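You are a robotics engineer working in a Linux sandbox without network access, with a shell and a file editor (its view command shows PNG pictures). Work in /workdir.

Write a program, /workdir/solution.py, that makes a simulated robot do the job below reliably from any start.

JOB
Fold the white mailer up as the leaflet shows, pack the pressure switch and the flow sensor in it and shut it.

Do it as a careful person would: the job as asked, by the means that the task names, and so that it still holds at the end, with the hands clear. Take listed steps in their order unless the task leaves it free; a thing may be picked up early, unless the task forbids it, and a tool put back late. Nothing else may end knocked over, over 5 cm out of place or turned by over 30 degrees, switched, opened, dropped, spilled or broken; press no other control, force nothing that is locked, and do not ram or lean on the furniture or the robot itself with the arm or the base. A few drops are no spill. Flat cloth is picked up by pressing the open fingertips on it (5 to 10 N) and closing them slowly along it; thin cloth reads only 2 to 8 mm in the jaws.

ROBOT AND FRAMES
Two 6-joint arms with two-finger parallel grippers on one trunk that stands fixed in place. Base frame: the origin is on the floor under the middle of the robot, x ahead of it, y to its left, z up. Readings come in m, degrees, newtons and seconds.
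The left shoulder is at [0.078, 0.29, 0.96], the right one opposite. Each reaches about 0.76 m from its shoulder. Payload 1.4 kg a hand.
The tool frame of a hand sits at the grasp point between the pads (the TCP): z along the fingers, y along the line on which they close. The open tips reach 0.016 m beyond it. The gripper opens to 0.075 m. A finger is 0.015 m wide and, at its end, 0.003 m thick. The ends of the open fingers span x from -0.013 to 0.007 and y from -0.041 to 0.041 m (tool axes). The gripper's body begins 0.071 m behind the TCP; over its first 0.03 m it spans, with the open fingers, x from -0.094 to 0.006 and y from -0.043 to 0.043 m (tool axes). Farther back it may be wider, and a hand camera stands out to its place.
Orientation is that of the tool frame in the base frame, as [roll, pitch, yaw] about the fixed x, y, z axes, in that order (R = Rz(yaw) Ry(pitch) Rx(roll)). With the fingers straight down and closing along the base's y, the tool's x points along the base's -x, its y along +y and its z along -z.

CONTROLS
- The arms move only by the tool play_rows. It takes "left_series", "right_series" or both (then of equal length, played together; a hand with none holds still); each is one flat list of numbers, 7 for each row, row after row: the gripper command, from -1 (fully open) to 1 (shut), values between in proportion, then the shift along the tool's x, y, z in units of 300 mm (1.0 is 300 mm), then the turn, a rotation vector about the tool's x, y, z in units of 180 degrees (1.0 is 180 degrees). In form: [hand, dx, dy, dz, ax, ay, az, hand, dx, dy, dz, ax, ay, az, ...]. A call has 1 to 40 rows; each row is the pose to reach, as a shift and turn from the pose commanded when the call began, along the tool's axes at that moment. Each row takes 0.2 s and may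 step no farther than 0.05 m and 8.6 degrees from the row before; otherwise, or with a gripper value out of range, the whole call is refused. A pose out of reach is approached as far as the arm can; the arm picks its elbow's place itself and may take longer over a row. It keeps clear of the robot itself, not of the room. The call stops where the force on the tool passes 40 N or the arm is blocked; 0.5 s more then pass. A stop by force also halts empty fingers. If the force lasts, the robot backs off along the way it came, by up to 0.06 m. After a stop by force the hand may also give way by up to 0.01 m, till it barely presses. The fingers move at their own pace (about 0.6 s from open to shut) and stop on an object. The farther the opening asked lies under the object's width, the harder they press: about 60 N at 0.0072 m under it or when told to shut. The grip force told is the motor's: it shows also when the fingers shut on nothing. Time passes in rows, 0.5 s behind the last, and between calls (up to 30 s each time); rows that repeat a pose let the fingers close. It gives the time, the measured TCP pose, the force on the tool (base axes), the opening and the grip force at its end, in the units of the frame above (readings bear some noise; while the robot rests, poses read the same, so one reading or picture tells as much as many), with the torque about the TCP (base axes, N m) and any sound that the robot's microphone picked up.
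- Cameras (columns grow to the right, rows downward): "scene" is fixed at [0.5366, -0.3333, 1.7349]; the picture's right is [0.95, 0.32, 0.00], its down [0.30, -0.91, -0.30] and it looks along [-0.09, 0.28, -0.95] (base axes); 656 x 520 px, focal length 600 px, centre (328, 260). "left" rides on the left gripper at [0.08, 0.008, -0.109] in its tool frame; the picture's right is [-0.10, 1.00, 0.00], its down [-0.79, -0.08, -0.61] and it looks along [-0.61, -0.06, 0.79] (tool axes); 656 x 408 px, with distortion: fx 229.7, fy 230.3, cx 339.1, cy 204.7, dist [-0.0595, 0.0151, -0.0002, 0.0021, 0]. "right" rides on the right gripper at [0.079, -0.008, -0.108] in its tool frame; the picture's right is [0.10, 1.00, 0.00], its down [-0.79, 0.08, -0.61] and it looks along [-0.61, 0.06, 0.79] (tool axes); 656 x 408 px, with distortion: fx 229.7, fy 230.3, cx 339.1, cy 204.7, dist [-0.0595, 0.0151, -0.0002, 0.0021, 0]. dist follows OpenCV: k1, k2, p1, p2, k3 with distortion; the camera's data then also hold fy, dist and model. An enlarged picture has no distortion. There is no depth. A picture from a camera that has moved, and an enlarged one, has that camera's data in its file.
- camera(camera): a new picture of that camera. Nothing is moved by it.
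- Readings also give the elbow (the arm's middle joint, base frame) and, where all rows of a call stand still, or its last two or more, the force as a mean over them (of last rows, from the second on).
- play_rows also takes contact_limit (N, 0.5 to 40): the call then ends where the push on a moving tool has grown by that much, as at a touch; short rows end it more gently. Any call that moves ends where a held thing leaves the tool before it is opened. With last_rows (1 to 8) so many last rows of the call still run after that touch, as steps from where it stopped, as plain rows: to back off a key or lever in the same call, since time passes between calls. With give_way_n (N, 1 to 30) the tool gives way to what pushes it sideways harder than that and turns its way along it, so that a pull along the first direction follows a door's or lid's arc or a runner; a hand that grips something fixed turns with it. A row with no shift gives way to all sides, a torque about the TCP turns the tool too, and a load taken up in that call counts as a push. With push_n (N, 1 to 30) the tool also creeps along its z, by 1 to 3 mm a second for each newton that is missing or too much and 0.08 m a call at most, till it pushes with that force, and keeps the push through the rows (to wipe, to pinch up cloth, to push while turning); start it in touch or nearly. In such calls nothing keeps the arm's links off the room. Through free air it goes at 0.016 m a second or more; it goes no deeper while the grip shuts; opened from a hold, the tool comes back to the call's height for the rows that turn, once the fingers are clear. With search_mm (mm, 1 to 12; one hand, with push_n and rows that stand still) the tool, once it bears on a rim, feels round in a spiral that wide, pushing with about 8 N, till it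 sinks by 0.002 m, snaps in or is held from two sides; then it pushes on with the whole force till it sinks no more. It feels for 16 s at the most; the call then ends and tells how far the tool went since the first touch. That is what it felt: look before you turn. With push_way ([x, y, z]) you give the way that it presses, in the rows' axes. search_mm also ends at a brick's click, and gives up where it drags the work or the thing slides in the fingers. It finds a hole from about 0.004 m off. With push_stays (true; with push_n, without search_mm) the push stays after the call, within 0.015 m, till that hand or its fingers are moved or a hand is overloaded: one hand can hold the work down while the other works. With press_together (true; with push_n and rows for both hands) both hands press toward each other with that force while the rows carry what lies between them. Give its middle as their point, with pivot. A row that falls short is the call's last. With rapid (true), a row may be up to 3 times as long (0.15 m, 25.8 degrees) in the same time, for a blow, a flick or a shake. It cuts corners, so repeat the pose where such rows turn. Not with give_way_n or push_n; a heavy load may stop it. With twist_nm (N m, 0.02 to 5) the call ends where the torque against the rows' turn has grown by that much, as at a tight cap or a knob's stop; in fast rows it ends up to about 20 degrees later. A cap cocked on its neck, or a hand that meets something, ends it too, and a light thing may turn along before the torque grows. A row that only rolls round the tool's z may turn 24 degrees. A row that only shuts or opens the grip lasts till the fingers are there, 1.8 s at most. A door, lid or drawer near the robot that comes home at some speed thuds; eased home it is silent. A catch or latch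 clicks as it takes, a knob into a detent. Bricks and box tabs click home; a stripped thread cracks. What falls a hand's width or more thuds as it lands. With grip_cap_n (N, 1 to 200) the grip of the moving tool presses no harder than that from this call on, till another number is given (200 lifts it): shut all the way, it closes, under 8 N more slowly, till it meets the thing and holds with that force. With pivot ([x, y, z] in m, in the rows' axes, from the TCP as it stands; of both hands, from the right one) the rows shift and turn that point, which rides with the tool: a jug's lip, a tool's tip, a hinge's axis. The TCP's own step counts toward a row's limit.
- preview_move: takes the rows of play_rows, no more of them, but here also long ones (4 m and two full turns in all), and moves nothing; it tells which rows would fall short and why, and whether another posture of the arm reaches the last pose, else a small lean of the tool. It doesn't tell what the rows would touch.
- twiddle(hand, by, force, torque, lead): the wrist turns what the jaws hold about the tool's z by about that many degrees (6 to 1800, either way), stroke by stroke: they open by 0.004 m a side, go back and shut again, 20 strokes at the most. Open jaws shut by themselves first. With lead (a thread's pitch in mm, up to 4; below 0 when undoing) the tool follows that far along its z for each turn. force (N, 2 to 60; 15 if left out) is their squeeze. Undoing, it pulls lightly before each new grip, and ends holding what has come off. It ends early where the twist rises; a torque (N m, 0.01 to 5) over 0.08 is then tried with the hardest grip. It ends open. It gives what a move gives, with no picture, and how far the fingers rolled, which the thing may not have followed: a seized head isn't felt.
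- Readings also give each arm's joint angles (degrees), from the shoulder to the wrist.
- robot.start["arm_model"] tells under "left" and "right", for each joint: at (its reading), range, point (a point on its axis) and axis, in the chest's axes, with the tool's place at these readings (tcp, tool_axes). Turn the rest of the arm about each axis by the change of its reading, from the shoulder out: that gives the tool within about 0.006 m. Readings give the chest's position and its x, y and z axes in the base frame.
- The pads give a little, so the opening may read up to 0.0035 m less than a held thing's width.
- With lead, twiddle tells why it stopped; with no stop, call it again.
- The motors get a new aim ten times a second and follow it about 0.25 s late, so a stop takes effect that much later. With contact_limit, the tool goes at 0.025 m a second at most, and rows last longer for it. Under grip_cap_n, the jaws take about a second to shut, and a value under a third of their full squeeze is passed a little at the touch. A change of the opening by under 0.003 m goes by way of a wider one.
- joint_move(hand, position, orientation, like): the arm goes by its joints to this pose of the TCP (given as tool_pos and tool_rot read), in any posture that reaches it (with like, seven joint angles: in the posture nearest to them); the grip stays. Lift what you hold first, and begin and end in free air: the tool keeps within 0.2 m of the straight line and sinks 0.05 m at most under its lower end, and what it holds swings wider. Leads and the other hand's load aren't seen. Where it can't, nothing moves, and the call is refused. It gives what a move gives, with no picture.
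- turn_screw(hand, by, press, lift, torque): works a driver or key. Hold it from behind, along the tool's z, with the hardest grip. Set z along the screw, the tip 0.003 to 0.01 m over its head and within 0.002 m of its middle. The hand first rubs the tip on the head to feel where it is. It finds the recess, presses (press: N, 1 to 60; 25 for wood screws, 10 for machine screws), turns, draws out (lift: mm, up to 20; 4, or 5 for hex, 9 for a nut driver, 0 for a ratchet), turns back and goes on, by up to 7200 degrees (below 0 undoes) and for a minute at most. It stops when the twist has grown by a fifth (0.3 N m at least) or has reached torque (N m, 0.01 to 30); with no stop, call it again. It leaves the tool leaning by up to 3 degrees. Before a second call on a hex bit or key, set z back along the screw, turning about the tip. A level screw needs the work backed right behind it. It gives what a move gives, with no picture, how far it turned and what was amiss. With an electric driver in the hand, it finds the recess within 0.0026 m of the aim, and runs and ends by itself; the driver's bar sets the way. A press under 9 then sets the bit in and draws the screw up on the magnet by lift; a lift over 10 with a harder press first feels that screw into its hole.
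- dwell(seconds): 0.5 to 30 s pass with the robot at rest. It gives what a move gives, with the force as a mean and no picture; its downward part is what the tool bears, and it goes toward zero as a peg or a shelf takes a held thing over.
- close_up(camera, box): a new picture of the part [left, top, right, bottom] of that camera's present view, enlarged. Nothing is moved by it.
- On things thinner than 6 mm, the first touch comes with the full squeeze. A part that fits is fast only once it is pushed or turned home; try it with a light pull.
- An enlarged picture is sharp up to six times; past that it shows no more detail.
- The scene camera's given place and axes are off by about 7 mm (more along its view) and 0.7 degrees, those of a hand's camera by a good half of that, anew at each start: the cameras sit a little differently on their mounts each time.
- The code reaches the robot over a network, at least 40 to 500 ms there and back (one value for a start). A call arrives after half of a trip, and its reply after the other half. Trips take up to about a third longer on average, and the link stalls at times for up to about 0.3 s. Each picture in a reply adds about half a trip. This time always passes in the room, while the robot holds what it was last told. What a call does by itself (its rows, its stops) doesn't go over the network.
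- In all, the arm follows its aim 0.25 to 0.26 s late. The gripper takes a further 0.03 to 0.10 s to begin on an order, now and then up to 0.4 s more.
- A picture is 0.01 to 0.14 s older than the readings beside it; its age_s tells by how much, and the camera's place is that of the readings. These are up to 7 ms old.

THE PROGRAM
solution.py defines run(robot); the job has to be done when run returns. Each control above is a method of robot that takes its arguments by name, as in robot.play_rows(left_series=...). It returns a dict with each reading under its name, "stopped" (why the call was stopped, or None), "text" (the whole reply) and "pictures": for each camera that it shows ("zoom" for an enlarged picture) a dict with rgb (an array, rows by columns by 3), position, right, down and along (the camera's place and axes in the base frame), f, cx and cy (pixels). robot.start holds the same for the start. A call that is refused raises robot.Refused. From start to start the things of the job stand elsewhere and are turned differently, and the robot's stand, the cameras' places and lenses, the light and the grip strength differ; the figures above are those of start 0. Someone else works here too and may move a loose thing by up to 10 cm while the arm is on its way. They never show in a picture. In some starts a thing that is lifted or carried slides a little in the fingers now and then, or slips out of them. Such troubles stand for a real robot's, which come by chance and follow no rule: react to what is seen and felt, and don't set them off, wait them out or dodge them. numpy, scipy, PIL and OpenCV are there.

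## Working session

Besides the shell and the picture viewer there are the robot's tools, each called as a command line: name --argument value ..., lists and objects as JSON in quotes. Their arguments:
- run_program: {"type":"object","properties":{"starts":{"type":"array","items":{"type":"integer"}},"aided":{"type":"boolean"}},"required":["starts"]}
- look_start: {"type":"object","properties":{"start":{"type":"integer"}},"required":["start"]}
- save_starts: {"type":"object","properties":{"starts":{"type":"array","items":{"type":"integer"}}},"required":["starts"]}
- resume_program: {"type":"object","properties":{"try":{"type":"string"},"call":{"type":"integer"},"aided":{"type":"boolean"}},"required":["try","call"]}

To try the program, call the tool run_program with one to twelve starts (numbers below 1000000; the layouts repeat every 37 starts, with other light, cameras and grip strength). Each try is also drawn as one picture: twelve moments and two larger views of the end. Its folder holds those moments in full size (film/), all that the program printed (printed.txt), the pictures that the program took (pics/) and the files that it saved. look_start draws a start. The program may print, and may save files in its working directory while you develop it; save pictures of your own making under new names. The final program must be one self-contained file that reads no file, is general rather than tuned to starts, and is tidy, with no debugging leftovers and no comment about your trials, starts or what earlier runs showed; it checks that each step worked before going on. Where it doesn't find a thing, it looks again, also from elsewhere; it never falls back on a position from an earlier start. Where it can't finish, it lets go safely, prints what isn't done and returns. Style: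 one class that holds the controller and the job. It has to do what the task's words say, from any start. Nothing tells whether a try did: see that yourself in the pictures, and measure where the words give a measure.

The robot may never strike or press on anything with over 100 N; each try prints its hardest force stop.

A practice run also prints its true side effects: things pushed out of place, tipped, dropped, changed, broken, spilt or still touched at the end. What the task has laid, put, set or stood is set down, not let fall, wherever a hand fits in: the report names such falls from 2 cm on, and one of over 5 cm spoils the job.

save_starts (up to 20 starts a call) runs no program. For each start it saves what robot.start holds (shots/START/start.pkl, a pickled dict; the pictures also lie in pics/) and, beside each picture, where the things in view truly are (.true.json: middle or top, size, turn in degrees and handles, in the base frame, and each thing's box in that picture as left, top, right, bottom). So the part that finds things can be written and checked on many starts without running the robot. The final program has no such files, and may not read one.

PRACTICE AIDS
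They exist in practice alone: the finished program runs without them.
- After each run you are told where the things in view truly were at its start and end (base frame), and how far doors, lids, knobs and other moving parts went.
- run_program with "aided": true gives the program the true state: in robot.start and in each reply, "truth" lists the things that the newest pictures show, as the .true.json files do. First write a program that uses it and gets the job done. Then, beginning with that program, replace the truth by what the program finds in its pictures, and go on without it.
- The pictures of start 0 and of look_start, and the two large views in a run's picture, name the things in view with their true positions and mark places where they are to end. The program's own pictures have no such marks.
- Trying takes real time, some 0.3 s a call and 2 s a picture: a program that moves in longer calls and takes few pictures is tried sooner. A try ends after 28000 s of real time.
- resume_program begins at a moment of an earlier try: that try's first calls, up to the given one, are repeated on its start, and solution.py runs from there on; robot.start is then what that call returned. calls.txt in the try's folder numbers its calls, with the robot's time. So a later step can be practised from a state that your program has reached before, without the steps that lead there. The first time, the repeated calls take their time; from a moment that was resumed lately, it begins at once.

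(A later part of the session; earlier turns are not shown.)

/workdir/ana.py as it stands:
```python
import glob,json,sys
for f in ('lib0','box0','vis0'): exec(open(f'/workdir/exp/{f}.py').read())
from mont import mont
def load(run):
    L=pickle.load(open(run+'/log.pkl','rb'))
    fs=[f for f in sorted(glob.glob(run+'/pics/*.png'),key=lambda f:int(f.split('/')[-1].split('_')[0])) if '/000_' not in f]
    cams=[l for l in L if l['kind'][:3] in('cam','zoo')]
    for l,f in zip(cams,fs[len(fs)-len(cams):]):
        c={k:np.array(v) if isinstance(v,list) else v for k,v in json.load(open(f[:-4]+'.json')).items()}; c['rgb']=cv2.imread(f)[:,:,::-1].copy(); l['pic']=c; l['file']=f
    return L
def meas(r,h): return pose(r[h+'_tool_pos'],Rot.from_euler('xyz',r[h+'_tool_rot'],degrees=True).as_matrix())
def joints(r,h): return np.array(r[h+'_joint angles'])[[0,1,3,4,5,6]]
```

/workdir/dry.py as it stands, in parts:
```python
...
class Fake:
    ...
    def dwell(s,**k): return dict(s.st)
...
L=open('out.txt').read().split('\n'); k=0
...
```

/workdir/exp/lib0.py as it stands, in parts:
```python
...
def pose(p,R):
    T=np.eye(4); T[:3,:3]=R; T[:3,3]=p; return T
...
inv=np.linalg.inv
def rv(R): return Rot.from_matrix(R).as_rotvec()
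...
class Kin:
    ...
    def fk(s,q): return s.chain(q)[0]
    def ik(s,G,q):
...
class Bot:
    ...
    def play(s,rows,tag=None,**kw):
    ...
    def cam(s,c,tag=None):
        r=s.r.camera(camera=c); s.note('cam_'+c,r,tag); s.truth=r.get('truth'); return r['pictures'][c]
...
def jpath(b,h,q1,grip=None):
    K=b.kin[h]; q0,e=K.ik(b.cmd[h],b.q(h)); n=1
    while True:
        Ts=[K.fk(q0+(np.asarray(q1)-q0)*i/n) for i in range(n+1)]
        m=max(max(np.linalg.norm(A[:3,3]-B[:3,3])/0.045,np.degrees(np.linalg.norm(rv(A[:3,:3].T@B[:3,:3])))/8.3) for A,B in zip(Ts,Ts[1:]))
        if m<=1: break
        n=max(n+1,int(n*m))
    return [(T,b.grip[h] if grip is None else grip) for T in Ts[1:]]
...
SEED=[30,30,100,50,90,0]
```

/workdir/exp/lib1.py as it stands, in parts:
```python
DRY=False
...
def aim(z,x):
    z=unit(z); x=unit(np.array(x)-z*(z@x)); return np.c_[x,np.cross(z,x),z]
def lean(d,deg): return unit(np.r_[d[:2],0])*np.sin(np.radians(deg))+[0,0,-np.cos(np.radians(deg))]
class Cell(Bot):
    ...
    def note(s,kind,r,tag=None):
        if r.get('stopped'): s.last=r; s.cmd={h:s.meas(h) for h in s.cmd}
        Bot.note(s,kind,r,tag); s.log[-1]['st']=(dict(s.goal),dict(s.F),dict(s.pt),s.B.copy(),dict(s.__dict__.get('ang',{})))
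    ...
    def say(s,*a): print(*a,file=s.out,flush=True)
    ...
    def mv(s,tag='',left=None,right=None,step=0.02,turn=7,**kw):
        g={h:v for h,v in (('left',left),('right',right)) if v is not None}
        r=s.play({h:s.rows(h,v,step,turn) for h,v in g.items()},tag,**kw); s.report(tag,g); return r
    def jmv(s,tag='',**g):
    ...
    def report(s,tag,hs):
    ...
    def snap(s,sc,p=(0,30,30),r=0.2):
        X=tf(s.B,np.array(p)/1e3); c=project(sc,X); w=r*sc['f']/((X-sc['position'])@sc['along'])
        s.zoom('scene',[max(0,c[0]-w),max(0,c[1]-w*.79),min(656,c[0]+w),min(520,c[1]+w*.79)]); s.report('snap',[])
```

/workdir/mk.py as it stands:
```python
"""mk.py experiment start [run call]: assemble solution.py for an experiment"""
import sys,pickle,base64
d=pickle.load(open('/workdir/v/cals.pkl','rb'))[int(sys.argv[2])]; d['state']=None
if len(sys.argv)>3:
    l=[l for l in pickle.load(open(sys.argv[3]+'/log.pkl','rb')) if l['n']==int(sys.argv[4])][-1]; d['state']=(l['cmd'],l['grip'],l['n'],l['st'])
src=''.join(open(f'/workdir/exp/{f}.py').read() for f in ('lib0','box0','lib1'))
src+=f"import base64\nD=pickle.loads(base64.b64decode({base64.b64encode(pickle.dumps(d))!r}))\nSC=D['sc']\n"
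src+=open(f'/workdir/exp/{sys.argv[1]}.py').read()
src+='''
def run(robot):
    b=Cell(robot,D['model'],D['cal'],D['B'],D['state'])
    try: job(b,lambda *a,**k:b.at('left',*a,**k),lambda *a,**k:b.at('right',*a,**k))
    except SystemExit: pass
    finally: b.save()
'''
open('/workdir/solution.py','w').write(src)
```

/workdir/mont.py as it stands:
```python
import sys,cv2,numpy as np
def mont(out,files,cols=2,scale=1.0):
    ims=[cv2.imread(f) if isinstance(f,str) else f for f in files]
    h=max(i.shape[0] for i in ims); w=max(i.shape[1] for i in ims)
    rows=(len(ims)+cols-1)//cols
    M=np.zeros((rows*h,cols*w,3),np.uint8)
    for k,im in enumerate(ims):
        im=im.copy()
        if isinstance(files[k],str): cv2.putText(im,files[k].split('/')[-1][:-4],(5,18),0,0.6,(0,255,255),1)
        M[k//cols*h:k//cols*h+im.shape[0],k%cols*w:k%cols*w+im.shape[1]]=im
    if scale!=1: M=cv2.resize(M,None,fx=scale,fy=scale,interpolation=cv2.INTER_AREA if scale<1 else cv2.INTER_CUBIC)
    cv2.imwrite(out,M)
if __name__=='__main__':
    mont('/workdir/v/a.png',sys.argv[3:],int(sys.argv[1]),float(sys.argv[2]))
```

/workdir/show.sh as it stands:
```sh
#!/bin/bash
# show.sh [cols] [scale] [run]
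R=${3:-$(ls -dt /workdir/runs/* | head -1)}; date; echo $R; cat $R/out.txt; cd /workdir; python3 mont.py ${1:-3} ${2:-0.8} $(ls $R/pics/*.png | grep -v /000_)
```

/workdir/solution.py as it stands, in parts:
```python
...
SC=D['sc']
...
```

View /workdir/v/a.png

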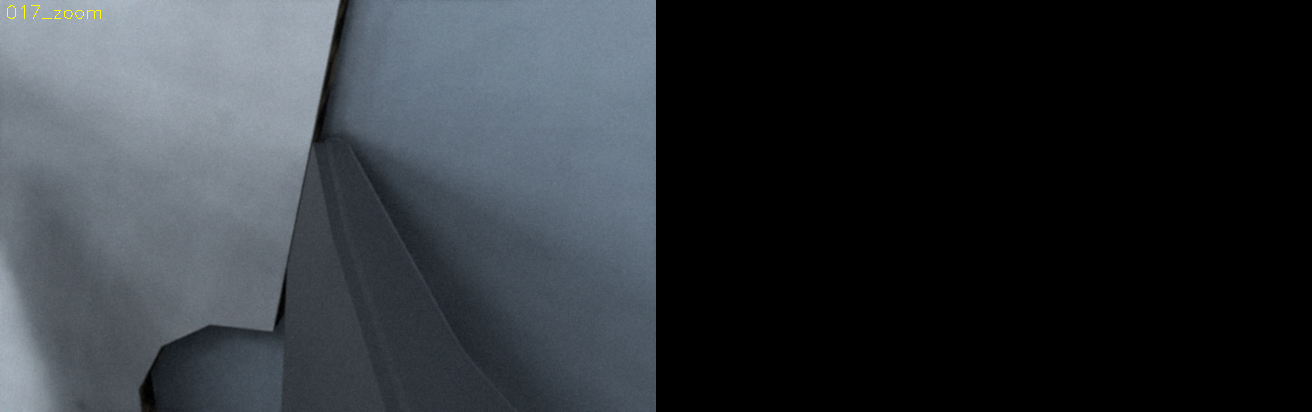

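```bash
cd /workdir && cat > exp/e7.py <<'E'
def job(b,L,R):
    c=lambda a:np.cos(np.radians(a)); s=lambda a:np.sin(np.radians(a))
    RR=lambda l:aim(lean([0,1],l),[1,0,0])
    sg=-np.sign(RR(0)[1,1])
    Q=lambda a,r,o=0,l=None:R([25,-51.5-r*c(a)-o*s(a),1+r*s(a)-o*c(a)],None if l is None else RR(l))
    for l,g,pt in ((0,0,-2.5),(7,50,25)):
        b.mv('up',right=[(R([25,-111,12]),[0,0,0]),(R([25,-111,12],RR(l),pt=(0,sg*pt,16)),g),R([25,-111,12])])
        b.mv('down',right=[R([25,-110,3]),(R([25,-110,1.2]),[0,0,-2])])
        b.mv('in',right=[(R([25,-106.5,1]),[0,4,-4]),(R([25,-104,1]),[0,8,-5])],left=[(L([5,0,3.5]),[0,-3,-20])],step=.002)
        for a in (10,25,45):
            b.mv('arc',right=[(Q(x,53),[0,8*c(x),-8*s(x)]) for x in ({10:(.5,10)}.get(a,(a-7,a)))],step=.005)
            if b.ang.get('front',0)<3: break
        else: break
    else:
        if not DRY: return
    b.mv('rel',right=[(Q(45,67,o=0),[0,0,0]),(R([25,-122,20],RR(25),pt=(0,0,16)),0),R([25,-118,8])],left=[(L([5,0,12]),[0,0,0]),L([-55,10,12]),L([-55,10,6]),(L([-55,10,3.5]),[0,0,-18])]); b.cam('right')
    for a in (70,90,110,130,150):
        b.mv('fold',right=[R([25,-103,8])]+[Q(x,46,o=3,l=min(25,130-x)) for x in list(range(30,a,15))+[a]],step=.012)
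        b.mv('rel',right=[Q(x,46,o=3,l=min(25,130-x)) for x in range(a,29,-15)]+[R([25,-115,8])],step=.03)
    b.cam('right')
E
python3 mk.py e7 14 runs/016_start14 9; python3 dry.py 14
```

```text
UNREACH right [ 46.1  73.4  34.9  79.6  79.8 -60.7] 52.03307893731095 -> 28 fold: R c[25 -13 27] t[20.6
UNREACH right [ 46.1  73.4  34.9  79.6  79.8 -60.7] 52.032992760852494 -> 29 rel: R c[25 -115 8] t[25. -
time 52 calls 19
```

resume_program --try "016_start14" --call 9 --aided true

```text
start 14: the program ran to its end; ended at 30 s after 8 calls; force stops 0; side effects: mailer is still touched; picture: runs/017_start14/film.png
truly, at the start (base frame, m): white mailer middle [0.365, 0.002, 0.741], turned -73.0 degrees; pressure switch middle [0.685, -0.111, 0.754], turned -123.0 degrees; white mailer inside top [0.369, 0.003, 0.743], turned -73.0 degrees; flow sensor middle [0.755, -0.166, 0.754], turned -133.0 degrees; white mailer left front ear middle [0.26, 0.076, 0.741], turned to -0.0 degrees (shut 90.0, open 0.0); white mailer left outer wall middle [0.332, 0.108, 0.741], turned to -0.0 degrees (shut 90.0, open 0.0); white mailer left wall top middle [0.323, 0.137, 0.741], turned to -0.0 degrees (shut 90.0, open 0.0); white mailer left inner wall middle [0.314, 0.166, 0.741], turned to -0.0 degrees (shut 90.0, open 0.0); white mailer front wall middle [0.29, -0.022, 0.741], turned to 0.0 degrees (shut 90.0, open 0.0); white mailer left back ear middle [0.408, 0.123, 0.741], turned to 0.0 degrees (shut 90.0, open 0.0); white mailer back wall middle [0.441, 0.025, 0.741], turned to -0.0 degrees (shut 90.0, open 0.0); white mailer right front ear middle [0.322, -0.119, 0.741], turned to -0.0 degrees (shut 90.0, open 0.0); white mailer left lid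 wing middle [0.487, 0.136, 0.741], turned to 0.0 degrees (shut 90.0, open 0.0); white mailer right outer wall middle [0.398, -0.104, 0.741], turned to -0.0 degrees (shut 90.0, open 0.0); white mailer lid middle [0.514, 0.048, 0.741], turned to -0.0 degrees (shut 90.0, open 0.0); white mailer right back ear middle [0.47, -0.073, 0.741], turned to 0.0 degrees (shut 90.0, open 0.0)
truly, at the end (base frame, m): white mailer middle [0.393, 0.045, 0.741], turned -74.0 degrees; pressure switch middle [0.685, -0.111, 0.754], turned -123.0 degrees; white mailer inside top [0.396, 0.046, 0.743], turned -74.0 degrees; flow sensor middle [0.755, -0.166, 0.754], turned -133.0 degrees; white mailer front wall middle [0.317, 0.022, 0.742], turned to 1.1 degrees (shut 90.0, open 0.0); white mailer right front ear middle [0.347, -0.075, 0.742], turned to 0.0 degrees (shut 90.0, open 0.0); white mailer back wall middle [0.469, 0.067, 0.742], turned to 0.0 degrees (shut 90.0, open 0.0); white mailer left outer wall middle [0.361, 0.151, 0.742], turned to 0.1 degrees (shut 90.0, open 0.0); white mailer right outer wall middle [0.424, -0.062, 0.742], turned to 0.1 degrees (shut 90.0, open 0.0); white mailer left front ear middle [0.289, 0.121, 0.742], turned to 0.0 degrees (shut 90.0, open 0.0); white mailer left back ear middle [0.438, 0.165, 0.742], turned to 0.1 degrees (shut 90.0, open 0.0); white mailer right back ear middle [0.496, -0.032, 0.742], turned to 0.1 degrees (shut 90.0, open 0.0); white mailer left wall top middle [0.353, 0.181, 0.742], turned to -0.0 degrees (shut 90.0, open 0.0); white mailer right wall top middle [0.432, -0.092, 0.742], turned to -0.0 degrees (shut 90.0, open 0.0); white mailer lid middle [0.543, 0.089, 0.742], turned to -0.0 degrees (shut 90.0, open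 0.0); white mailer left inner wall middle [0.344, 0.209, 0.742], turned to -0.0 degrees (shut 90.0, open 0.0)
truly, parts that move: white mailer left front ear turns from 90 (shut) to 0 (open) degrees: -0 at the start, -0 to -0 on the way, 0 at the end; white mailer left outer wall turns from 90 (shut) to 0 (open) degrees: -0 at the start, -0 to 0.2 on the way, 0.1 at the end; white mailer left wall top turns from 90 (shut) to 0 (open) degrees: -0 at the start, -0 to -0 on the way, -0 at the end; white mailer left inner wall turns from 90 (shut) to 0 (open) degrees: -0 at the start, -0 to -0 on the way, -0 at the end; white mailer front wall turns from 90 (shut) to 0 (open) degrees: 0 at the start, 0 to 1.1 on the way, 1.1 at the end; white mailer left back ear turns from 90 (shut) to 0 (open) degrees: 0 at the start, 0 to 0.1 on the way, 0.1 at the end; white mailer back wall turns from 90 (shut) to 0 (open) degrees: -0 at the start, -0 to -0 on the way, 0 at the end; white mailer right front ear turns from 90 (shut) to 0 (open) degrees: -0 at the start, -0 to -0 on the way, 0 at the end
```

```bash
cd /workdir && ./show.sh 2 1
```

```text
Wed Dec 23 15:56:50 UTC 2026
/workdir/runs/017_start14
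10 up: R c[25 -111 12] t[25.2 -112.9 11.1] F[0.3 1. 0. ] o0 box[-1 0 1] -74 0 |
11 down: R c[25 -110 1] t[25.6 -111.3 2.1] F[0.3 2.8 -6.2] o0 |
12 in: L c[5 0 3] t[0. -5.4 0.8] F[0.5 -2.1 -19.7] o0 R c[25 -104 1] t[25.5 -103.4 2.9] F[0. 10. -9.1] o0 |
13 arc: R c[25 -104 10] t[18.6 -89.3 15.4] F[-0.3 -0.4 3.6] o0 | front=1
14 up: R c[25 -111 12] t[26.2 -112.7 10.7] F[-0.2 -0.6 2.2] o50 |
15 down: R c[25 -110 1] t[26.6 -111.8 1.7] F[0.2 1.3 -4.4] o50 |
16 in: L c[5 0 3] t[-0.5 -6.5 0.7] F[0.2 -2.1 -19.6] o0 R c[25 -104 1] t[26.7 -103.9 2.6] F[-0.3 9.2 -8.4] o50 |
17 arc: R c[25 -104 10] t[29.5 -102.5 8.3] F[-2.1 3.8 5.7] o50 |ls: cannot access '/workdir/runs/017_start14/pics/*.png': No such file or directory
Traceback (most recent call last):
  File "/workdir/mont.py", line 14, in <module>
    mont('/workdir/v/a.png',sys.argv[3:],int(sys.argv[1]),float(sys.argv[2]))
    ~~~~^^^^^^^^^^^^^^^^^^^^^^^^^^^^^^^^^^^^^^^^^^^^^^^^^^^^^^^^^^^^^^^^^^^^^
  File "/workdir/mont.py", line 4, in mont
    h=max(i.shape[0] for i in ims); w=max(i.shape[1] for i in ims)
ValueError: max() iterable argument is empty
```

```bash
cd /workdir && cat > exp/e8.py <<'E'
def job(b,L,R):
    c=lambda a:np.cos(np.radians(a)); s=lambda a:np.sin(np.radians(a))
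    P=lambda a,r,h=83.3,v=-20,o=3.5,l=None,z=2.5:R([h+r*c(a)+o*s(a),v,z+r*s(a)-o*c(a)],None if l is None else aim(lean([-1,0],l),[0,-1,0]))
    b.mv('up',left=[(L([-10,-45,10]),[0,0,0]),L([-65,-20,10]),L([-65,-20,6]),(L([-65,-20,3.5]),[0,0,-18])])
    for a in (60,90,110,130,150):
        b.mv('fold',right=[R([135,-20,8])]+[P(x,45,l=min(50,160-x)) for x in list(range(30,a,15))+[a]],step=.012)
        b.mv('rel',right=[P(x,45,l=min(50,160-x)) for x in range(a,29,-15)]+[R([160,-20,8])],step=.03)
    b.mv('short',right=[R([105,-20,10]),R([85,-20,16])],step=.006)
    b.mv('short',right=[R([80,-20,16])],step=.006)
    b.mv('short',right=[R([75,-20,16])],step=.006)
    b.mv('rel',right=[R([140,-20,16])])
    b.note('dwell',b.r.dwell(seconds=20)); b.report('dwell',[])
    b.snap(SC)
E
python3 mk.py e8 14 runs/011_start14 37; python3 dry.py 14; sed -i 's/; cd \/workdir; python3/; cd \/workdir; [ -d $R\/pics ] \&\& ls $R\/pics\/*.png >\/dev\/null 2>\&1 \&\& python3/' show.sh
```

```text
time 42 calls 17
```

resume_program --try "011_start14" --call 37 --aided true

```text
start 14: the program ran to its end; ended at 149 s after 17 calls; force stops 0; side effects: mailer is still touched; picture: runs/018_start14/film.png
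truly, at the start (base frame, m): white mailer middle [0.365, 0.002, 0.741], turned -73.0 degrees; pressure switch middle [0.685, -0.111, 0.754], turned -123.0 degrees; white mailer inside top [0.369, 0.003, 0.743], turned -73.0 degrees; flow sensor middle [0.755, -0.166, 0.754], turned -133.0 degrees; white mailer left front ear middle [0.26, 0.076, 0.741], turned to -0.0 degrees (shut 90.0, open 0.0); white mailer left outer wall middle [0.332, 0.108, 0.741], turned to -0.0 degrees (shut 90.0, open 0.0); white mailer left wall top middle [0.323, 0.137, 0.741], turned to -0.0 degrees (shut 90.0, open 0.0); white mailer left inner wall middle [0.314, 0.166, 0.741], turned to -0.0 degrees (shut 90.0, open 0.0); white mailer front wall middle [0.29, -0.022, 0.741], turned to 0.0 degrees (shut 90.0, open 0.0); white mailer left back ear middle [0.408, 0.123, 0.741], turned to 0.0 degrees (shut 90.0, open 0.0); white mailer back wall middle [0.441, 0.025, 0.741], turned to -0.0 degrees (shut 90.0, open 0.0); white mailer right front ear middle [0.322, -0.119, 0.741], turned to -0.0 degrees (shut 90.0, open 0.0); white mailer left lid wing middle [0.487, 0.136, 0.741], turned to 0.0 degrees (shut 90.0, open 0.0); white mailer right outer wall middle [0.398, -0.104, 0.741], turned to -0.0 degrees (shut 90.0, open 0.0); white mailer lid middle [0.514, 0.048, 0.741], turned to -0.0 degrees (shut 90.0, open 0.0); white mailer right back ear middle [0.47, -0.073, 0.741], turned to 0.0 degrees (shut 90.0, open 0.0)
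truly, at the end (base frame, m): white mailer middle [0.364, 0.004, 0.741], turned -72.0 degrees; pressure switch middle [0.685, -0.111, 0.754], turned -123.0 degrees; white mailer inside top [0.368, 0.005, 0.743], turned -72.0 degrees; flow sensor middle [0.755, -0.166, 0.754], turned -133.0 degrees; white mailer left outer wall middle [0.33, 0.109, 0.742], turned to 0.1 degrees (shut 90.0, open 0.0); white mailer right wall top middle [0.394, -0.092, 0.797], turned to 5.5 degrees (shut 90.0, open 0.0); white mailer right outer wall middle [0.392, -0.084, 0.768], turned to 72.6 degrees (shut 90.0, open 0.0); white mailer left front ear middle [0.259, 0.078, 0.742], turned to 0.1 degrees (shut 90.0, open 0.0); white mailer left wall top middle [0.321, 0.139, 0.742], turned to -0.0 degrees (shut 90.0, open 0.0); white mailer right front ear middle [0.321, -0.117, 0.742], turned to 0.1 degrees (shut 90.0, open 0.0); white mailer right inner wall middle [0.392, -0.086, 0.826], turned to 27.7 degrees (shut 90.0, open 0.0); white mailer front wall middle [0.289, -0.02, 0.742], turned to 0.1 degrees (shut 90.0, open 0.0); white mailer left back ear middle [0.407, 0.125, 0.742], turned to 0.1 degrees (shut 90.0, open 0.0); white mailer left inner wall middle [0.312, 0.167, 0.742], turned to -0.0 degrees (shut 90.0, open 0.0); white mailer right back ear middle [0.469, -0.07, 0.742], turned to -0.0 degrees (shut 90.0, open 0.0); white mailer back wall middle [0.439, 0.028, 0.742], turned to 0.0 degrees (shut 90.0, open 0.0)
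truly, parts that move: white mailer left front ear turns from 90 (shut) to 0 (open) degrees: -0 at the start, -0 to 0.1 on the way, 0.1 at the end; white mailer left outer wall turns from 90 (shut) to 0 (open) degrees: -0 at the start, -0 to 0.1 on the way, 0.1 at the end; white mailer left wall top turns from 90 (shut) to 0 (open) degrees: -0 at the start, -0 to -0 on the way, -0 at the end; white mailer left inner wall turns from 90 (shut) to 0 (open) degrees: -0 at the start, -0 to -0 on the way, -0 at the end; white mailer front wall turns from 90 (shut) to 0 (open) degrees: 0 at the start, 0 to 0.2 on the way, 0.1 at the end; white mailer left back ear turns from 90 (shut) to 0 (open) degrees: 0 at the start, 0 to 0.1 on the way, 0.1 at the end; white mailer back wall turns from 90 (shut) to 0 (open) degrees: -0 at the start, -0 to 0.1 on the way, 0 at the end; white mailer right front ear turns from 90 (shut) to 0 (open) degrees: -0 at the start, -0 to 0.1 on the way, 0.1 at the end
```

```bash
cd /workdir && ./show.sh 1 1
```

```text
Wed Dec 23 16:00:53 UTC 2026
/workdir/runs/018_start14
38 up: L c[-65 -20 3] t[-68.8 -21. 2.5] F[2.1 -0.5 -20.5] o0 box[-3 0 1] -72 0 |
39 fold: R c[109 -20 40] t[113.1 -20.9 34.6] F[-1.2 0.5 1.8] o0 | outer_r=48
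40 rel: R c[160 -20 8] t[158.7 -19.7 8.9] F[0.8 -0.4 0.4] o0 | outer_r=21
41 fold: R c[87 -20 47] t[91. -21. 42.8] F[-1.6 0.3 1.5] o0 | outer_r=78
42 rel: R c[160 -20 8] t[160.2 -18.6 10.3] F[-2. -0.6 -2.6] o0 | outer_r=36
43 fold: R c[71 -20 46] t[74.1 -20.2 42.5] F[-1.5 0.9 1. ] o0 | outer_r=100
44 rel: R c[160 -20 8] t[159.1 -18.6 9.3] F[0.1 -1. -0.3] o0 | outer_r=48
45 fold: R c[57 -20 39] t[57.7 -19.9 38.8] F[0.1 -0.2 0.1] o0 | outer_r=124
46 rel: R c[160 -20 8] t[159.9 -20.5 6.9] F[1.1 0.1 2. ] o0 | outer_r=62
47 fold: R c[46 -20 28] t[48.1 -20.3 30. ] F[-1.5 0. -4.2] o0 | outer_r=140
48 rel: R c[160 -20 8] t[159.5 -21.2 6.9] F[0.6 0.3 2.5] o0 | outer_r=73
49 short: R c[85 -20 16] t[85. -20.2 14.9] F[0.3 0.2 2. ] o0 | outer_r=92
50 short: R c[80 -20 16] t[81.1 -19.7 15.8] F[-0.7 -0. 0. ] o0 | outer_r=95
51 short: R c[75 -20 16] t[79.7 -19.8 15.9] F[-2.1 -0.3 -1.3] o0 | outer_r=99
52 rel: R c[140 -20 16] t[139.4 -20.6 14.3] F[0.7 0.3 3.4] o0 | outer_r=73
53 dwell: |
54 snap: |
```

```bash
cd /workdir && cat > exp/e8.py <<'E'
def job(b,L,R):
    c=lambda a:np.cos(np.radians(a)); s=lambda a:np.sin(np.radians(a))
    O=lambda l:aim(lean([-1,0],l),[0,-1,0])
    P=lambda a,r,h=80.3,v=-20,o=3.5,l=None,z=2.5:R([h+r*c(a)+o*s(a),v,z+r*s(a)-o*c(a)],None if l is None else O(l))
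    b.mv('fold',right=[P(x,45,l=min(50,160-x)) for x in range(45,151,15)],step=.02)
    for a in (160,170,178): b.mv('fold',right=[P(a,45,l=0)])
    b.mv('rel',right=[P(x,45,l=min(50,170-x)) for x in range(165,44,-15)],step=.03)
    b.mv('over',right=[R([130,-20,130],O(10)),R([20,-20,130]),R([20,-20,45],O(-35))],step=.04)
    b.mv('back',right=[P(x,45,o=-3.5,l=min(0,(40-x)*.7)) for x in range(90,14,-15)],step=.02)
    b.mv('rel',right=[P(x,45,o=-3.5,l=min(0,(40-x)*.7)) for x in range(30,91,15)]+[R([20,-20,45],O(-35))],step=.03)
    b.snap(SC)
E
sed -i "s/    b.mv('over',right=\[R(\[130/    b.mv('lean',left=[(L([-65,-20,12]),[0,0,0]),L([-75,-20,12],aim(lean([1,0],58),[0,-1,0])),L([-75,-20,6]),(L([-75,-20,3.5]),[0,0,-8])])\n&/; s/O(-35)/O(-15)/g; s/(40-x)\*.7/(40-x)*.3/g" exp/e8.py
python3 mk.py e8 14 runs/018_start14 54; python3 dry.py 14; cat lay.py
```

```text
time 25 calls 10
from ana import *
def back(c,p,z):
    d=c['along']+c['right']*(p[0]-c['cx'])/c['f']+c['down']*(p[1]-c['cy'])/c['f']; return c['position']+d*(z-c['position'][2])/d[2]
S={s:pickle.load(open(f'shots/{s}/start.pkl','rb'))['pictures']['scene'] for s in range(37)}
np.set_printoptions(precision=3)
for s,ps in ((9,[(75,203),(190,184),(236,500)]),(4,[(912-656,593-520),(783-656,575-520)]),(19,[(1197-656,377),(1170-656,377)]),(32,[(1567-1312,663-520),(1440-1312,654-520)])):
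    print(s,[back(S[s],p,0.893) for p in ps])
c=S[21]; X=back(c,(351,743-520),0.893); print(X,[(z,project(c,[.16,.41,z]).round()) for z in (.893,.85,.83,.81,.79)])
ims=[]
for s in range(37):
    y,x=np.meshgrid(np.arange(.6,-.65,-.005),np.arange(.95,0,-.005)); p=project(S[s],np.stack([x,y,0*x+.742],-1)).astype('f4')
    im=cv2.remap(cv2.GaussianBlur(S[s]['rgb'][:,:,::-1],(0,0),1),p[...,0],p[...,1],cv2.INTER_LINEAR); cv2.putText(im,str(s),(3,15),0,.5,(0,255,255)); cv2.circle(im,(120,110),2,(0,0,255),-1); ims.append(im)
mont('v/a.png',ims,8)
```

resume_program --try "018_start14" --call 54 --aided true

```text
start 14: the program ran to its end; ended at 169 s after 7 calls; force stops 0; side effects: mailer is still touched; picture: runs/019_start14/film.png
truly, at the start (base frame, m): white mailer middle [0.365, 0.002, 0.741], turned -73.0 degrees; pressure switch middle [0.685, -0.111, 0.754], turned -123.0 degrees; white mailer inside top [0.369, 0.003, 0.743], turned -73.0 degrees; flow sensor middle [0.755, -0.166, 0.754], turned -133.0 degrees; white mailer left front ear middle [0.26, 0.076, 0.741], turned to -0.0 degrees (shut 90.0, open 0.0); white mailer left outer wall middle [0.332, 0.108, 0.741], turned to -0.0 degrees (shut 90.0, open 0.0); white mailer left wall top middle [0.323, 0.137, 0.741], turned to -0.0 degrees (shut 90.0, open 0.0); white mailer left inner wall middle [0.314, 0.166, 0.741], turned to -0.0 degrees (shut 90.0, open 0.0); white mailer front wall middle [0.29, -0.022, 0.741], turned to 0.0 degrees (shut 90.0, open 0.0); white mailer left back ear middle [0.408, 0.123, 0.741], turned to 0.0 degrees (shut 90.0, open 0.0); white mailer back wall middle [0.441, 0.025, 0.741], turned to -0.0 degrees (shut 90.0, open 0.0); white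 mailer right front ear middle [0.322, -0.119, 0.741], turned to -0.0 degrees (shut 90.0, open 0.0); white mailer left lid wing middle [0.487, 0.136, 0.741], turned to 0.0 degrees (shut 90.0, open 0.0); white mailer right outer wall middle [0.398, -0.104, 0.741], turned to -0.0 degrees (shut 90.0, open 0.0); white mailer lid middle [0.514, 0.048, 0.741], turned to -0.0 degrees (shut 90.0, open 0.0); white mailer right back ear middle [0.47, -0.073, 0.741], turned to 0.0 degrees (shut 90.0, open 0.0)
truly, at the end (base frame, m): white mailer middle [0.364, 0.004, 0.741], turned -72.0 degrees; pressure switch middle [0.685, -0.111, 0.754], turned -123.0 degrees; white mailer inside top [0.368, 0.005, 0.743], turned -72.0 degrees; flow sensor middle [0.755, -0.166, 0.754], turned -133.0 degrees; white mailer left outer wall middle [0.33, 0.109, 0.742], turned to 0.1 degrees (shut 90.0, open 0.0); white mailer left wall top middle [0.321, 0.139, 0.742], turned to -0.0 degrees (shut 90.0, open 0.0); white mailer left front ear middle [0.259, 0.078, 0.742], turned to 0.1 degrees (shut 90.0, open 0.0); white mailer right inner wall middle [0.388, -0.073, 0.827], turned to 27.6 degrees (shut 90.0, open 0.0); white mailer right wall top middle [0.391, -0.083, 0.8], turned to 5.4 degrees (shut 90.0, open 0.0); white mailer right outer wall middle [0.39, -0.079, 0.769], turned to 81.9 degrees (shut 90.0, open 0.0); white mailer front wall middle [0.289, -0.02, 0.742], turned to 0.0 degrees (shut 90.0, open 0.0); white mailer left inner wall middle [0.312, 0.167, 0.742], turned to -0.0 degrees (shut 90.0, open 0.0); white mailer left back ear middle [0.407, 0.125, 0.742], turned to 0.1 degrees (shut 90.0, open 0.0); white mailer back wall middle [0.439, 0.028, 0.742], turned to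 -0.0 degrees (shut 90.0, open 0.0); white mailer right front ear middle [0.321, -0.117, 0.742], turned to 0.1 degrees (shut 90.0, open 0.0); white mailer right back ear middle [0.469, -0.07, 0.742], turned to 0.0 degrees (shut 90.0, open 0.0)
truly, parts that move: white mailer left front ear turns from 90 (shut) to 0 (open) degrees: -0 at the start, -0 to 0.1 on the way, 0.1 at the end; white mailer left outer wall turns from 90 (shut) to 0 (open) degrees: -0 at the start, -0 to 0.1 on the way, 0.1 at the end; white mailer left wall top turns from 90 (shut) to 0 (open) degrees: -0 at the start, -0 to -0 on the way, -0 at the end; white mailer left inner wall turns from 90 (shut) to 0 (open) degrees: -0 at the start, -0 to -0 on the way, -0 at the end; white mailer front wall turns from 90 (shut) to 0 (open) degrees: 0 at the start, 0 to 0.2 on the way, 0 at the end; white mailer left back ear turns from 90 (shut) to 0 (open) degrees: 0 at the start, 0 to 0.1 on the way, 0.1 at the end; white mailer back wall turns from 90 (shut) to 0 (open) degrees: -0 at the start, -0 to 0.1 on the way, -0 at the end; white mailer right front ear turns from 90 (shut) to 0 (open) degrees: -0 at the start, -0 to 0.1 on the way, 0.1 at the end
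```

```bash
cd /workdir && ./show.sh 1 1
```

```text
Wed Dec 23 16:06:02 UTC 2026
/workdir/runs/019_start14
55 fold: R c[43 -20 28] t[46.6 -21.1 30.6] F[-2.3 -0.1 -5.4] o0 box[-3 0 1] -72 0 | outer_r=140
56 fold: R c[39 -20 21] t[45.7 -21.5 29.1] F[-2.7 -0.9 -13.2] o0 | outer_r=142
57 fold: R c[37 -20 14] t[44.9 -22.2 27.2] F[-3.8 -1.2 -22.4] o0 |
58 fold: R c[35 -20 8] t[46.3 -25.5 23.2] F[-4.3 -1. -25.6] o0 |
59 rel: R c[115 -20 32] t[114.3 -20.3 32.8] F[-0.4 -0.3 -0.3] o0 box[-2 -1 1] -72 0 | outer_r=82
60 lean: L c[-75 -20 3] t[-76.1 -20.1 3.9] F[2. -0.6 -11. ] o0 box[-3 0 1] -72 0 |
61 over: R c[20 -20 45] t[18.5 -20. 50.7] F[5. -1.2 -7.9] o0 | right hand out of reach, approached as far as the arm can:row 22 (row 22: the arm would meet the other arm; short by 0.006 m and 4.0 degrees)
```

```bash
cd /workdir && cat > exp/e8.py <<'E'
def job(b,L,R):
    c=lambda a:np.cos(np.radians(a)); s=lambda a:np.sin(np.radians(a))
    O=lambda l:aim(lean([-1,0],l),[0,-1,0])
    P=lambda a,r,h=80.3,v=-20,o=3.5,l=None,z=2.5:R([h+r*c(a)+o*s(a),v,z+r*s(a)-o*c(a)],None if l is None else O(l))
    def fold(a,t=0,F=0):
        b.mv('fold',right=[P(x,45,l=min(50,160-x)) for x in list(range(60,a,15))+[a]]+[(P(a,45,l=160-a),[-F*.5,0,-F])],step=.02)
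        if t: b.note('dwell',b.r.dwell(seconds=t)); b.report('dwell',[])
        b.mv('rel',right=[(P(x,45,l=min(50,160-x)),[0,0,0]) for x in range(a,45,-15)],step=.03)
    fold(135,20); fold(143,20); fold(143); fold(143); fold(148,10,20); fold(148,20,20)
    b.mv('over',right=[R([130,-20,130],O(10)),R([50,-20,130]),R([50,-20,75],O(0))],step=.04)
    b.mv('back',right=[P(x,80,o=-12,l=0) for x in range(90,9,-15)],step=.02)
    b.note('dwell',b.r.dwell(seconds=5)); b.report('dwell',[])
    b.mv('rel',right=[P(x,80,o=-12,l=0) for x in range(30,91,15)]+[R([30,-20,90]),R([30,-20,130])],step=.03)
    b.snap(SC)
E
python3 mk.py e8 14 runs/018_start14 54; python3 dry.py 14; python3 lay.py >/dev/null; cp v/a.png v/lay.png
```

```text
time 52 calls 21
```

resume_program --try "018_start14" --call 54 --aided true

```text
start 14: the program ran to its end; ended at 277 s after 21 calls; force stops 0; side effects: mailer is still touched; picture: runs/020_start14/film.png
truly, at the start (base frame, m): white mailer middle [0.365, 0.002, 0.741], turned -73.0 degrees; pressure switch middle [0.685, -0.111, 0.754], turned -123.0 degrees; white mailer inside top [0.369, 0.003, 0.743], turned -73.0 degrees; flow sensor middle [0.755, -0.166, 0.754], turned -133.0 degrees; white mailer left front ear middle [0.26, 0.076, 0.741], turned to -0.0 degrees (shut 90.0, open 0.0); white mailer left outer wall middle [0.332, 0.108, 0.741], turned to -0.0 degrees (shut 90.0, open 0.0); white mailer left wall top middle [0.323, 0.137, 0.741], turned to -0.0 degrees (shut 90.0, open 0.0); white mailer left inner wall middle [0.314, 0.166, 0.741], turned to -0.0 degrees (shut 90.0, open 0.0); white mailer front wall middle [0.29, -0.022, 0.741], turned to 0.0 degrees (shut 90.0, open 0.0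); white mailer left back ear middle [0.408, 0.123, 0.741], turned to 0.0 degrees (shut 90.0, open 0.0); white mailer back wall middle [0.441, 0.025, 0.741], turned to -0.0 degrees (shut 90.0, open 0.0); white mailer right front ear middle [0.322, -0.119, 0.741], turned to -0.0 degrees (shut 90.0, open 0.0); white mailer left lid wing middle [0.487, 0.136, 0.741], turned to 0.0 degrees (shut 90.0, open 0.0); white mailer right outer wall middle [0.398, -0.104, 0.741], turned to -0.0 degrees (shut 90.0, open 0.0); white mailer lid middle [0.514, 0.048, 0.741], turned to -0.0 degrees (shut 90.0, open 0.0); white mailer right back ear middle [0.47, -0.073, 0.741], turned to 0.0 degrees (shut 90.0, open 0.0)
truly, at the end (base frame, m): white mailer middle [0.364, 0.004, 0.741], turned -72.0 degrees; pressure switch middle [0.685, -0.111, 0.754], turned -123.0 degrees; white mailer inside top [0.367, 0.005, 0.743], turned -72.0 degrees; flow sensor middle [0.755, -0.166, 0.754], turned -133.0 degrees; white mailer left outer wall middle [0.33, 0.109, 0.742], turned to 0.1 degrees (shut 90.0, open 0.0); white mailer left front ear middle [0.259, 0.078, 0.742], turned to 0.1 degrees (shut 90.0, open 0.0); white mailer left wall top middle [0.321, 0.139, 0.742], turned to -0.0 degrees (shut 90.0, open 0.0); white mailer front wall middle [0.289, -0.02, 0.742], turned to 0.0 degrees (shut 90.0, open 0.0); white mailer left back ear middle [0.407, 0.125, 0.742], turned to 0.1 degrees (shut 90.0, open 0.0); white mailer left inner wall middle [0.312, 0.167, 0.742], turned to -0.0 degrees (shut 90.0, open 0.0); white mailer back wall middle [0.439, 0.028, 0.742], turned to 0.0 degrees (shut 90.0, open 0.0); white mailer right inner wall middle [0.407, -0.134, 0.803], turned to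 23.6 degrees (shut 90.0, open 0.0); white mailer right wall top middle [0.403, -0.12, 0.777], turned to 3.1 degrees (shut 90.0, open 0.0); white mailer right outer wall middle [0.395, -0.097, 0.758], turned to 37.0 degrees (shut 90.0, open 0.0); white mailer right front ear middle [0.321, -0.117, 0.742], turned to 0.1 degrees (shut 90.0, open 0.0); white mailer left lid wing middle [0.485, 0.139, 0.742], turned to 0.0 degrees (shut 90.0, open 0.0)
truly, parts that move: white mailer left front ear turns from 90 (shut) to 0 (open) degrees: -0 at the start, -0 to 0.1 on the way, 0.1 at the end; white mailer left outer wall turns from 90 (shut) to 0 (open) degrees: -0 at the start, -0 to 0.1 on the way, 0.1 at the end; white mailer left wall top turns from 90 (shut) to 0 (open) degrees: -0 at the start, -0 to -0 on the way, -0 at the end; white mailer left inner wall turns from 90 (shut) to 0 (open) degrees: -0 at the start, -0 to -0 on the way, -0 at the end; white mailer front wall turns from 90 (shut) to 0 (open) degrees: 0 at the start, 0 to 0.1 on the way, 0 at the end; white mailer left back ear turns from 90 (shut) to 0 (open) degrees: 0 at the start, 0 to 0.1 on the way, 0.1 at the end; white mailer back wall turns from 90 (shut) to 0 (open) degrees: -0 at the start, -0 to -0 on the way, 0 at the end; white mailer right front ear turns from 90 (shut) to 0 (open) degrees: -0 at the start, -0 to 0.1 on the way, 0.1 at the end
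```

```bash
cd /workdir && ./show.sh 1 1
```

```text
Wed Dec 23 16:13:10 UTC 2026
/workdir/runs/020_start14
55 fold: R c[51 -20 37] t[52.2 -20.8 35.5] F[0.4 -0. 1.3] o0 box[-3 0 1] -72 0 | outer_r=132
56 dwell: box[-2 -1 1] -72 0 |
57 rel: R c[106 -20 40] t[105.8 -20.2 39.1] F[0.6 0. 0.8] o0 | outer_r=75
58 fold: R c[46 -20 32] t[48. -20.2 33.5] F[-1.5 0. -2.8] o0 | outer_r=137
59 dwell: |
60 rel: R c[110 -20 36] t[110.4 -19.8 35.9] F[0.2 -0.2 0.3] o0 | outer_r=81
61 fold: R c[46 -20 32] t[48.3 -20.3 32.9] F[-1.1 -0.2 -1.8] o0 | outer_r=138
62 rel: R c[110 -20 36] t[109.2 -20.4 36.8] F[1.2 -0.6 0.8] o0 | outer_r=81
63 fold: R c[46 -20 32] t[47.9 -21.1 32.6] F[-0.5 -0.2 -0.8] o0 | outer_r=139
64 rel: R c[110 -20 36] t[110.1 -20.5 36.8] F[-0.3 -0.2 0. ] o0 | outer_r=82
65 fold: R c[44 -20 29] t[44.3 -21.6 28.1] F[-9.5 0.1 -17.7] o0 | outer_r=142
66 dwell: |
67 rel: R c[107 -20 39] t[107.3 -20.2 38.2] F[0.2 0.1 0.5] o0 | outer_r=85
68 fold: R c[44 -20 29] t[43.9 -21.6 28. ] F[-9.6 0.4 -17.6] o0 | outer_r=142
69 dwell: box[-3 0 1] -72 0 |
70 rel: R c[107 -20 39] t[106.3 -19.8 39. ] F[0.9 -0.2 0.6] o0 | outer_r=85
71 over: R c[50 -20 75] t[46.6 -20.6 77. ] F[1.3 0.1 -3. ] o0 | inner_r=64 outer_r=72 top_r=15
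72 back: R c[154 -20 35] t[151.4 -20.1 36.6] F[0.8 0.1 -3.4] o0 | inner_r=24 outer_r=18 top_r=3
73 dwell: |
74 rel: R c[30 -20 130] t[29.1 -20.3 128.1] F[0.4 0.1 3.1] o0 | outer_r=37
75 snap: |
```

View /workdir/v/lay.png

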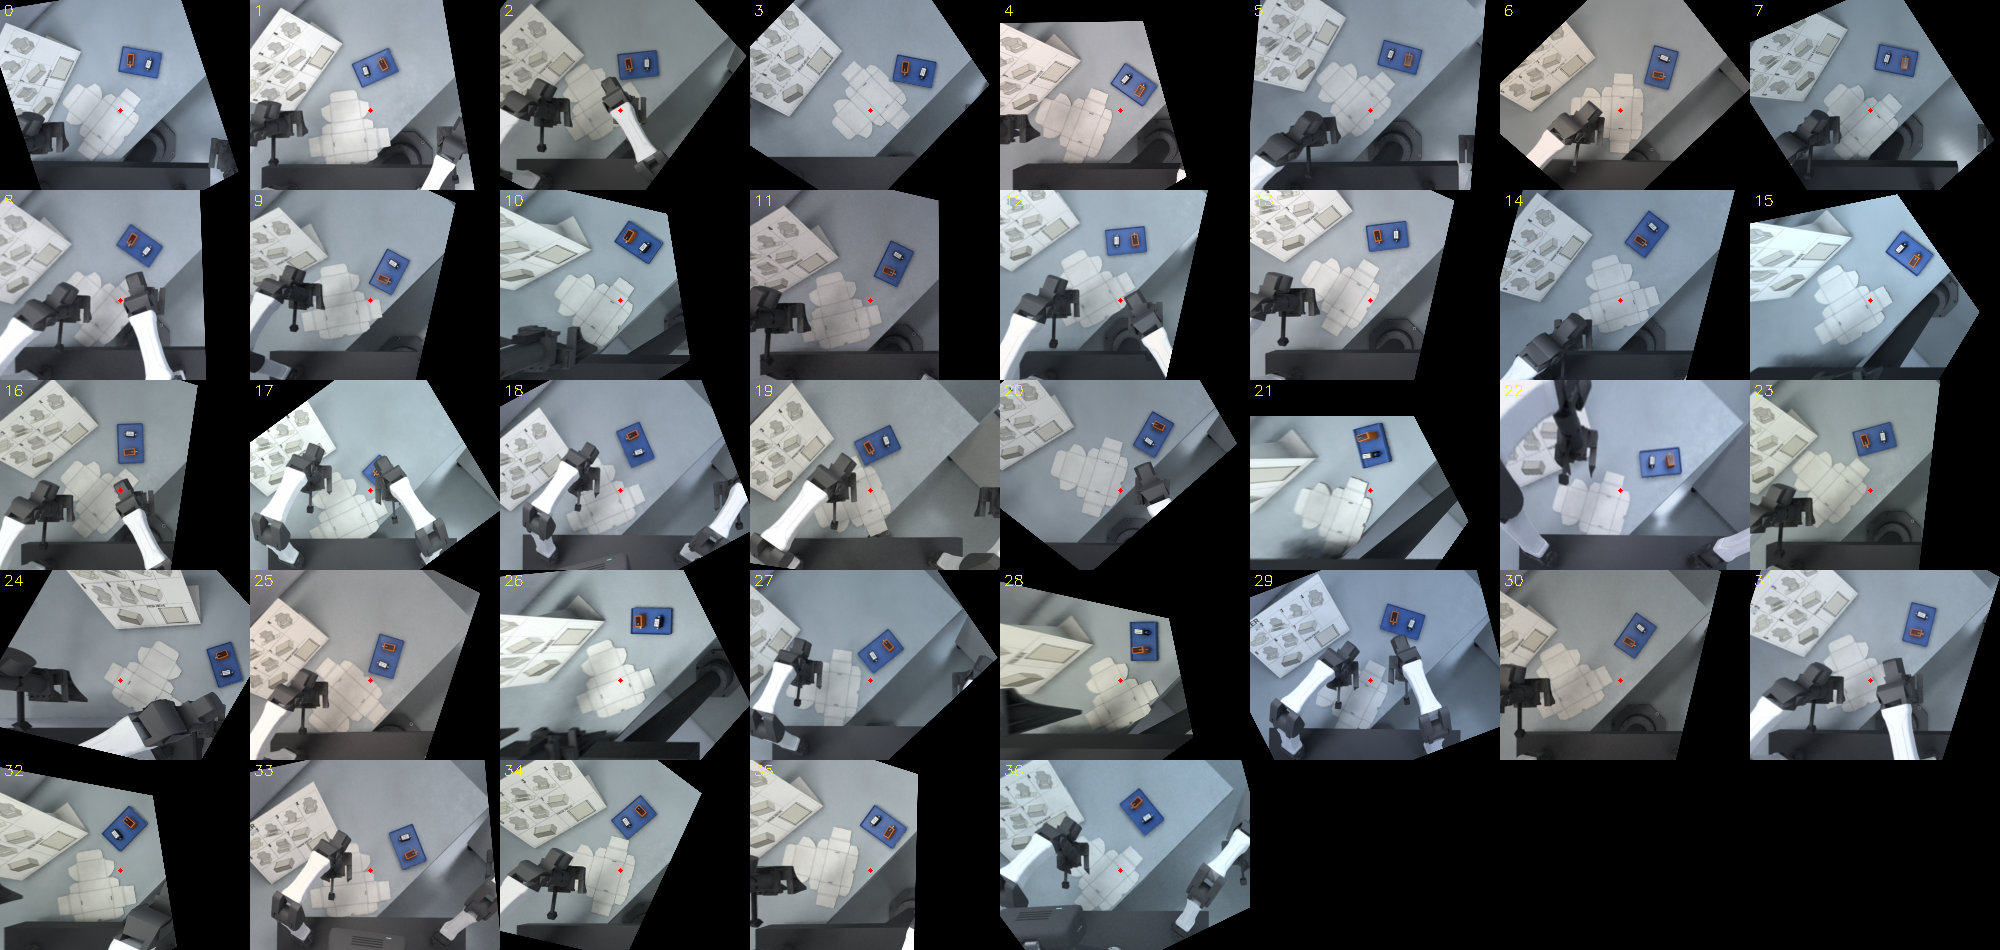

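```bash
cd /workdir && cat > exp/e9.py <<'E'
def job(b,L,R):
    rng=np.random.default_rng(0); out=[]; p0=np.zeros(15)
    def sample(h,pos,maxlean=75):
        while True:
            a=rng.uniform(0,2*np.pi); z=lean([np.cos(a),np.sin(a)],rng.uniform(0,maxlean)); Rm=aim(z,rng.normal(size=3))
            T=pose(pos(),Rm); q,e=min((b.kin[h].ik(T,SEED[:5]+[k]) for k in (0,)),key=lambda r:r[1])
            if e<1e-4 and abs(q[5])<100 and abs(q[3])<80: return T,q
    def preview(h,q,T,d,n=32):
        K=b.kin[h]; q0=b.q(h); Ts=[K.fk(q0+(q-q0)*i/8) for i in range(1,9)]+[pose(T[:3,3]+np.array(d)*i,T[:3,:3]) for i in range(1,n+1)]
        ser=[]
        for G in Ts:
            Dm=inv(b.cmd[h])@G; ser+=[1.]+list(Dm[:3,3]/.3)+list(rv(Dm[:3,:3])/np.pi)
        try: r=b.r.preview_move(**{h+'_series':[float(x) for x in ser]})
        except b.r.Refused as e: r={'text':'refused '+str(e)}
        out.append(dict(h=h,Ts=Ts,q=q,other=b.q('left' if h=='right' else 'right'),text=r['text']))
    b.jmv('park',left='P',right='P')
    for h,sy in (('right',-1),('left',1)):
        b.play({h:jpath(b,h,[-sy*25,25,85,50,90,0],0)})
        for i in range(150):
            T,q=sample(h,lambda:[.47,rng.uniform(-.15,.25),rng.uniform(.75,.86)]); preview(h,q,T,[-.01,0,0])
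        b.jmv('park',**{h:'P'})
    b.play({'right':jpath(b,'right',[-10,25,85,50,90,0],0)})
    for k in range(25):
        T,q=sample('left',lambda:[rng.uniform(.33,.42),rng.uniform(.0,.08),.86],55)
        b.play({'left':jpath(b,'left',q,0)})
        for i in range(16):
            T,q=sample('right',lambda:[rng.uniform(.35,.48),-.22,rng.uniform(.82,.92)],65); preview('right',q,T,[0,.01,0])
    pickle.dump(out,open('prev.pkl','wb'))
    for o in out[:3]+out[-2:]: b.say(o['text'][:700])
E
python3 mk.py e9 14; python3 - <<'E'
import pickle,numpy as np
m=pickle.load(open('/workdir/shots/14/start.pkl','rb'))['arm_model']
for h in m:
    if isinstance(m[h],dict):
        for k,v in m[h].items(): print(h,k,np.round(v,3).tolist() if not isinstance(v,str) else v)
E
```

```text
left at [41.15, 11.55, 0.0, 83.22, 85.08, 90.32, 40.9]
left range [[-148.0, 173.0], [-88.0, 118.0], [0.0, 0.0], [2.0, 175.0], [-88.0, 88.0], [2.0, 178.0], [-118.0, 118.0]]
left point [[0.06, 0.3, -0.041], [0.075, 0.287, 0.0], [0.075, 0.287, 0.0], [0.115, 0.252, 0.259], [0.302, 0.088, 0.298], [0.332, 0.062, 0.224], [0.303, 0.088, 0.189]]
left axis [[0.0, 0.0, -1.0], [0.658, 0.753, 0.0], [0.0, 0.0, 0.0], [0.658, 0.753, 0.0], [0.658, 0.753, 0.0], [0.753, -0.658, 0.003], [-0.006, -0.002, 1.0]]Traceback (most recent call last):
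  File "<stdin>", line 5, in <module>
    return _wrapfunc(a, 'round', decimals=decimals, out=out)
    return _wrapit(obj, method, *args, **kwds)
    result = getattr(arr, method)(*args, **kwds)
numpy._core._exceptions._UFuncOutputCastingError: Cannot cast ufunc 'multiply' output from dtype('float64') to dtype('bool') with casting rule 'same_kind'
```

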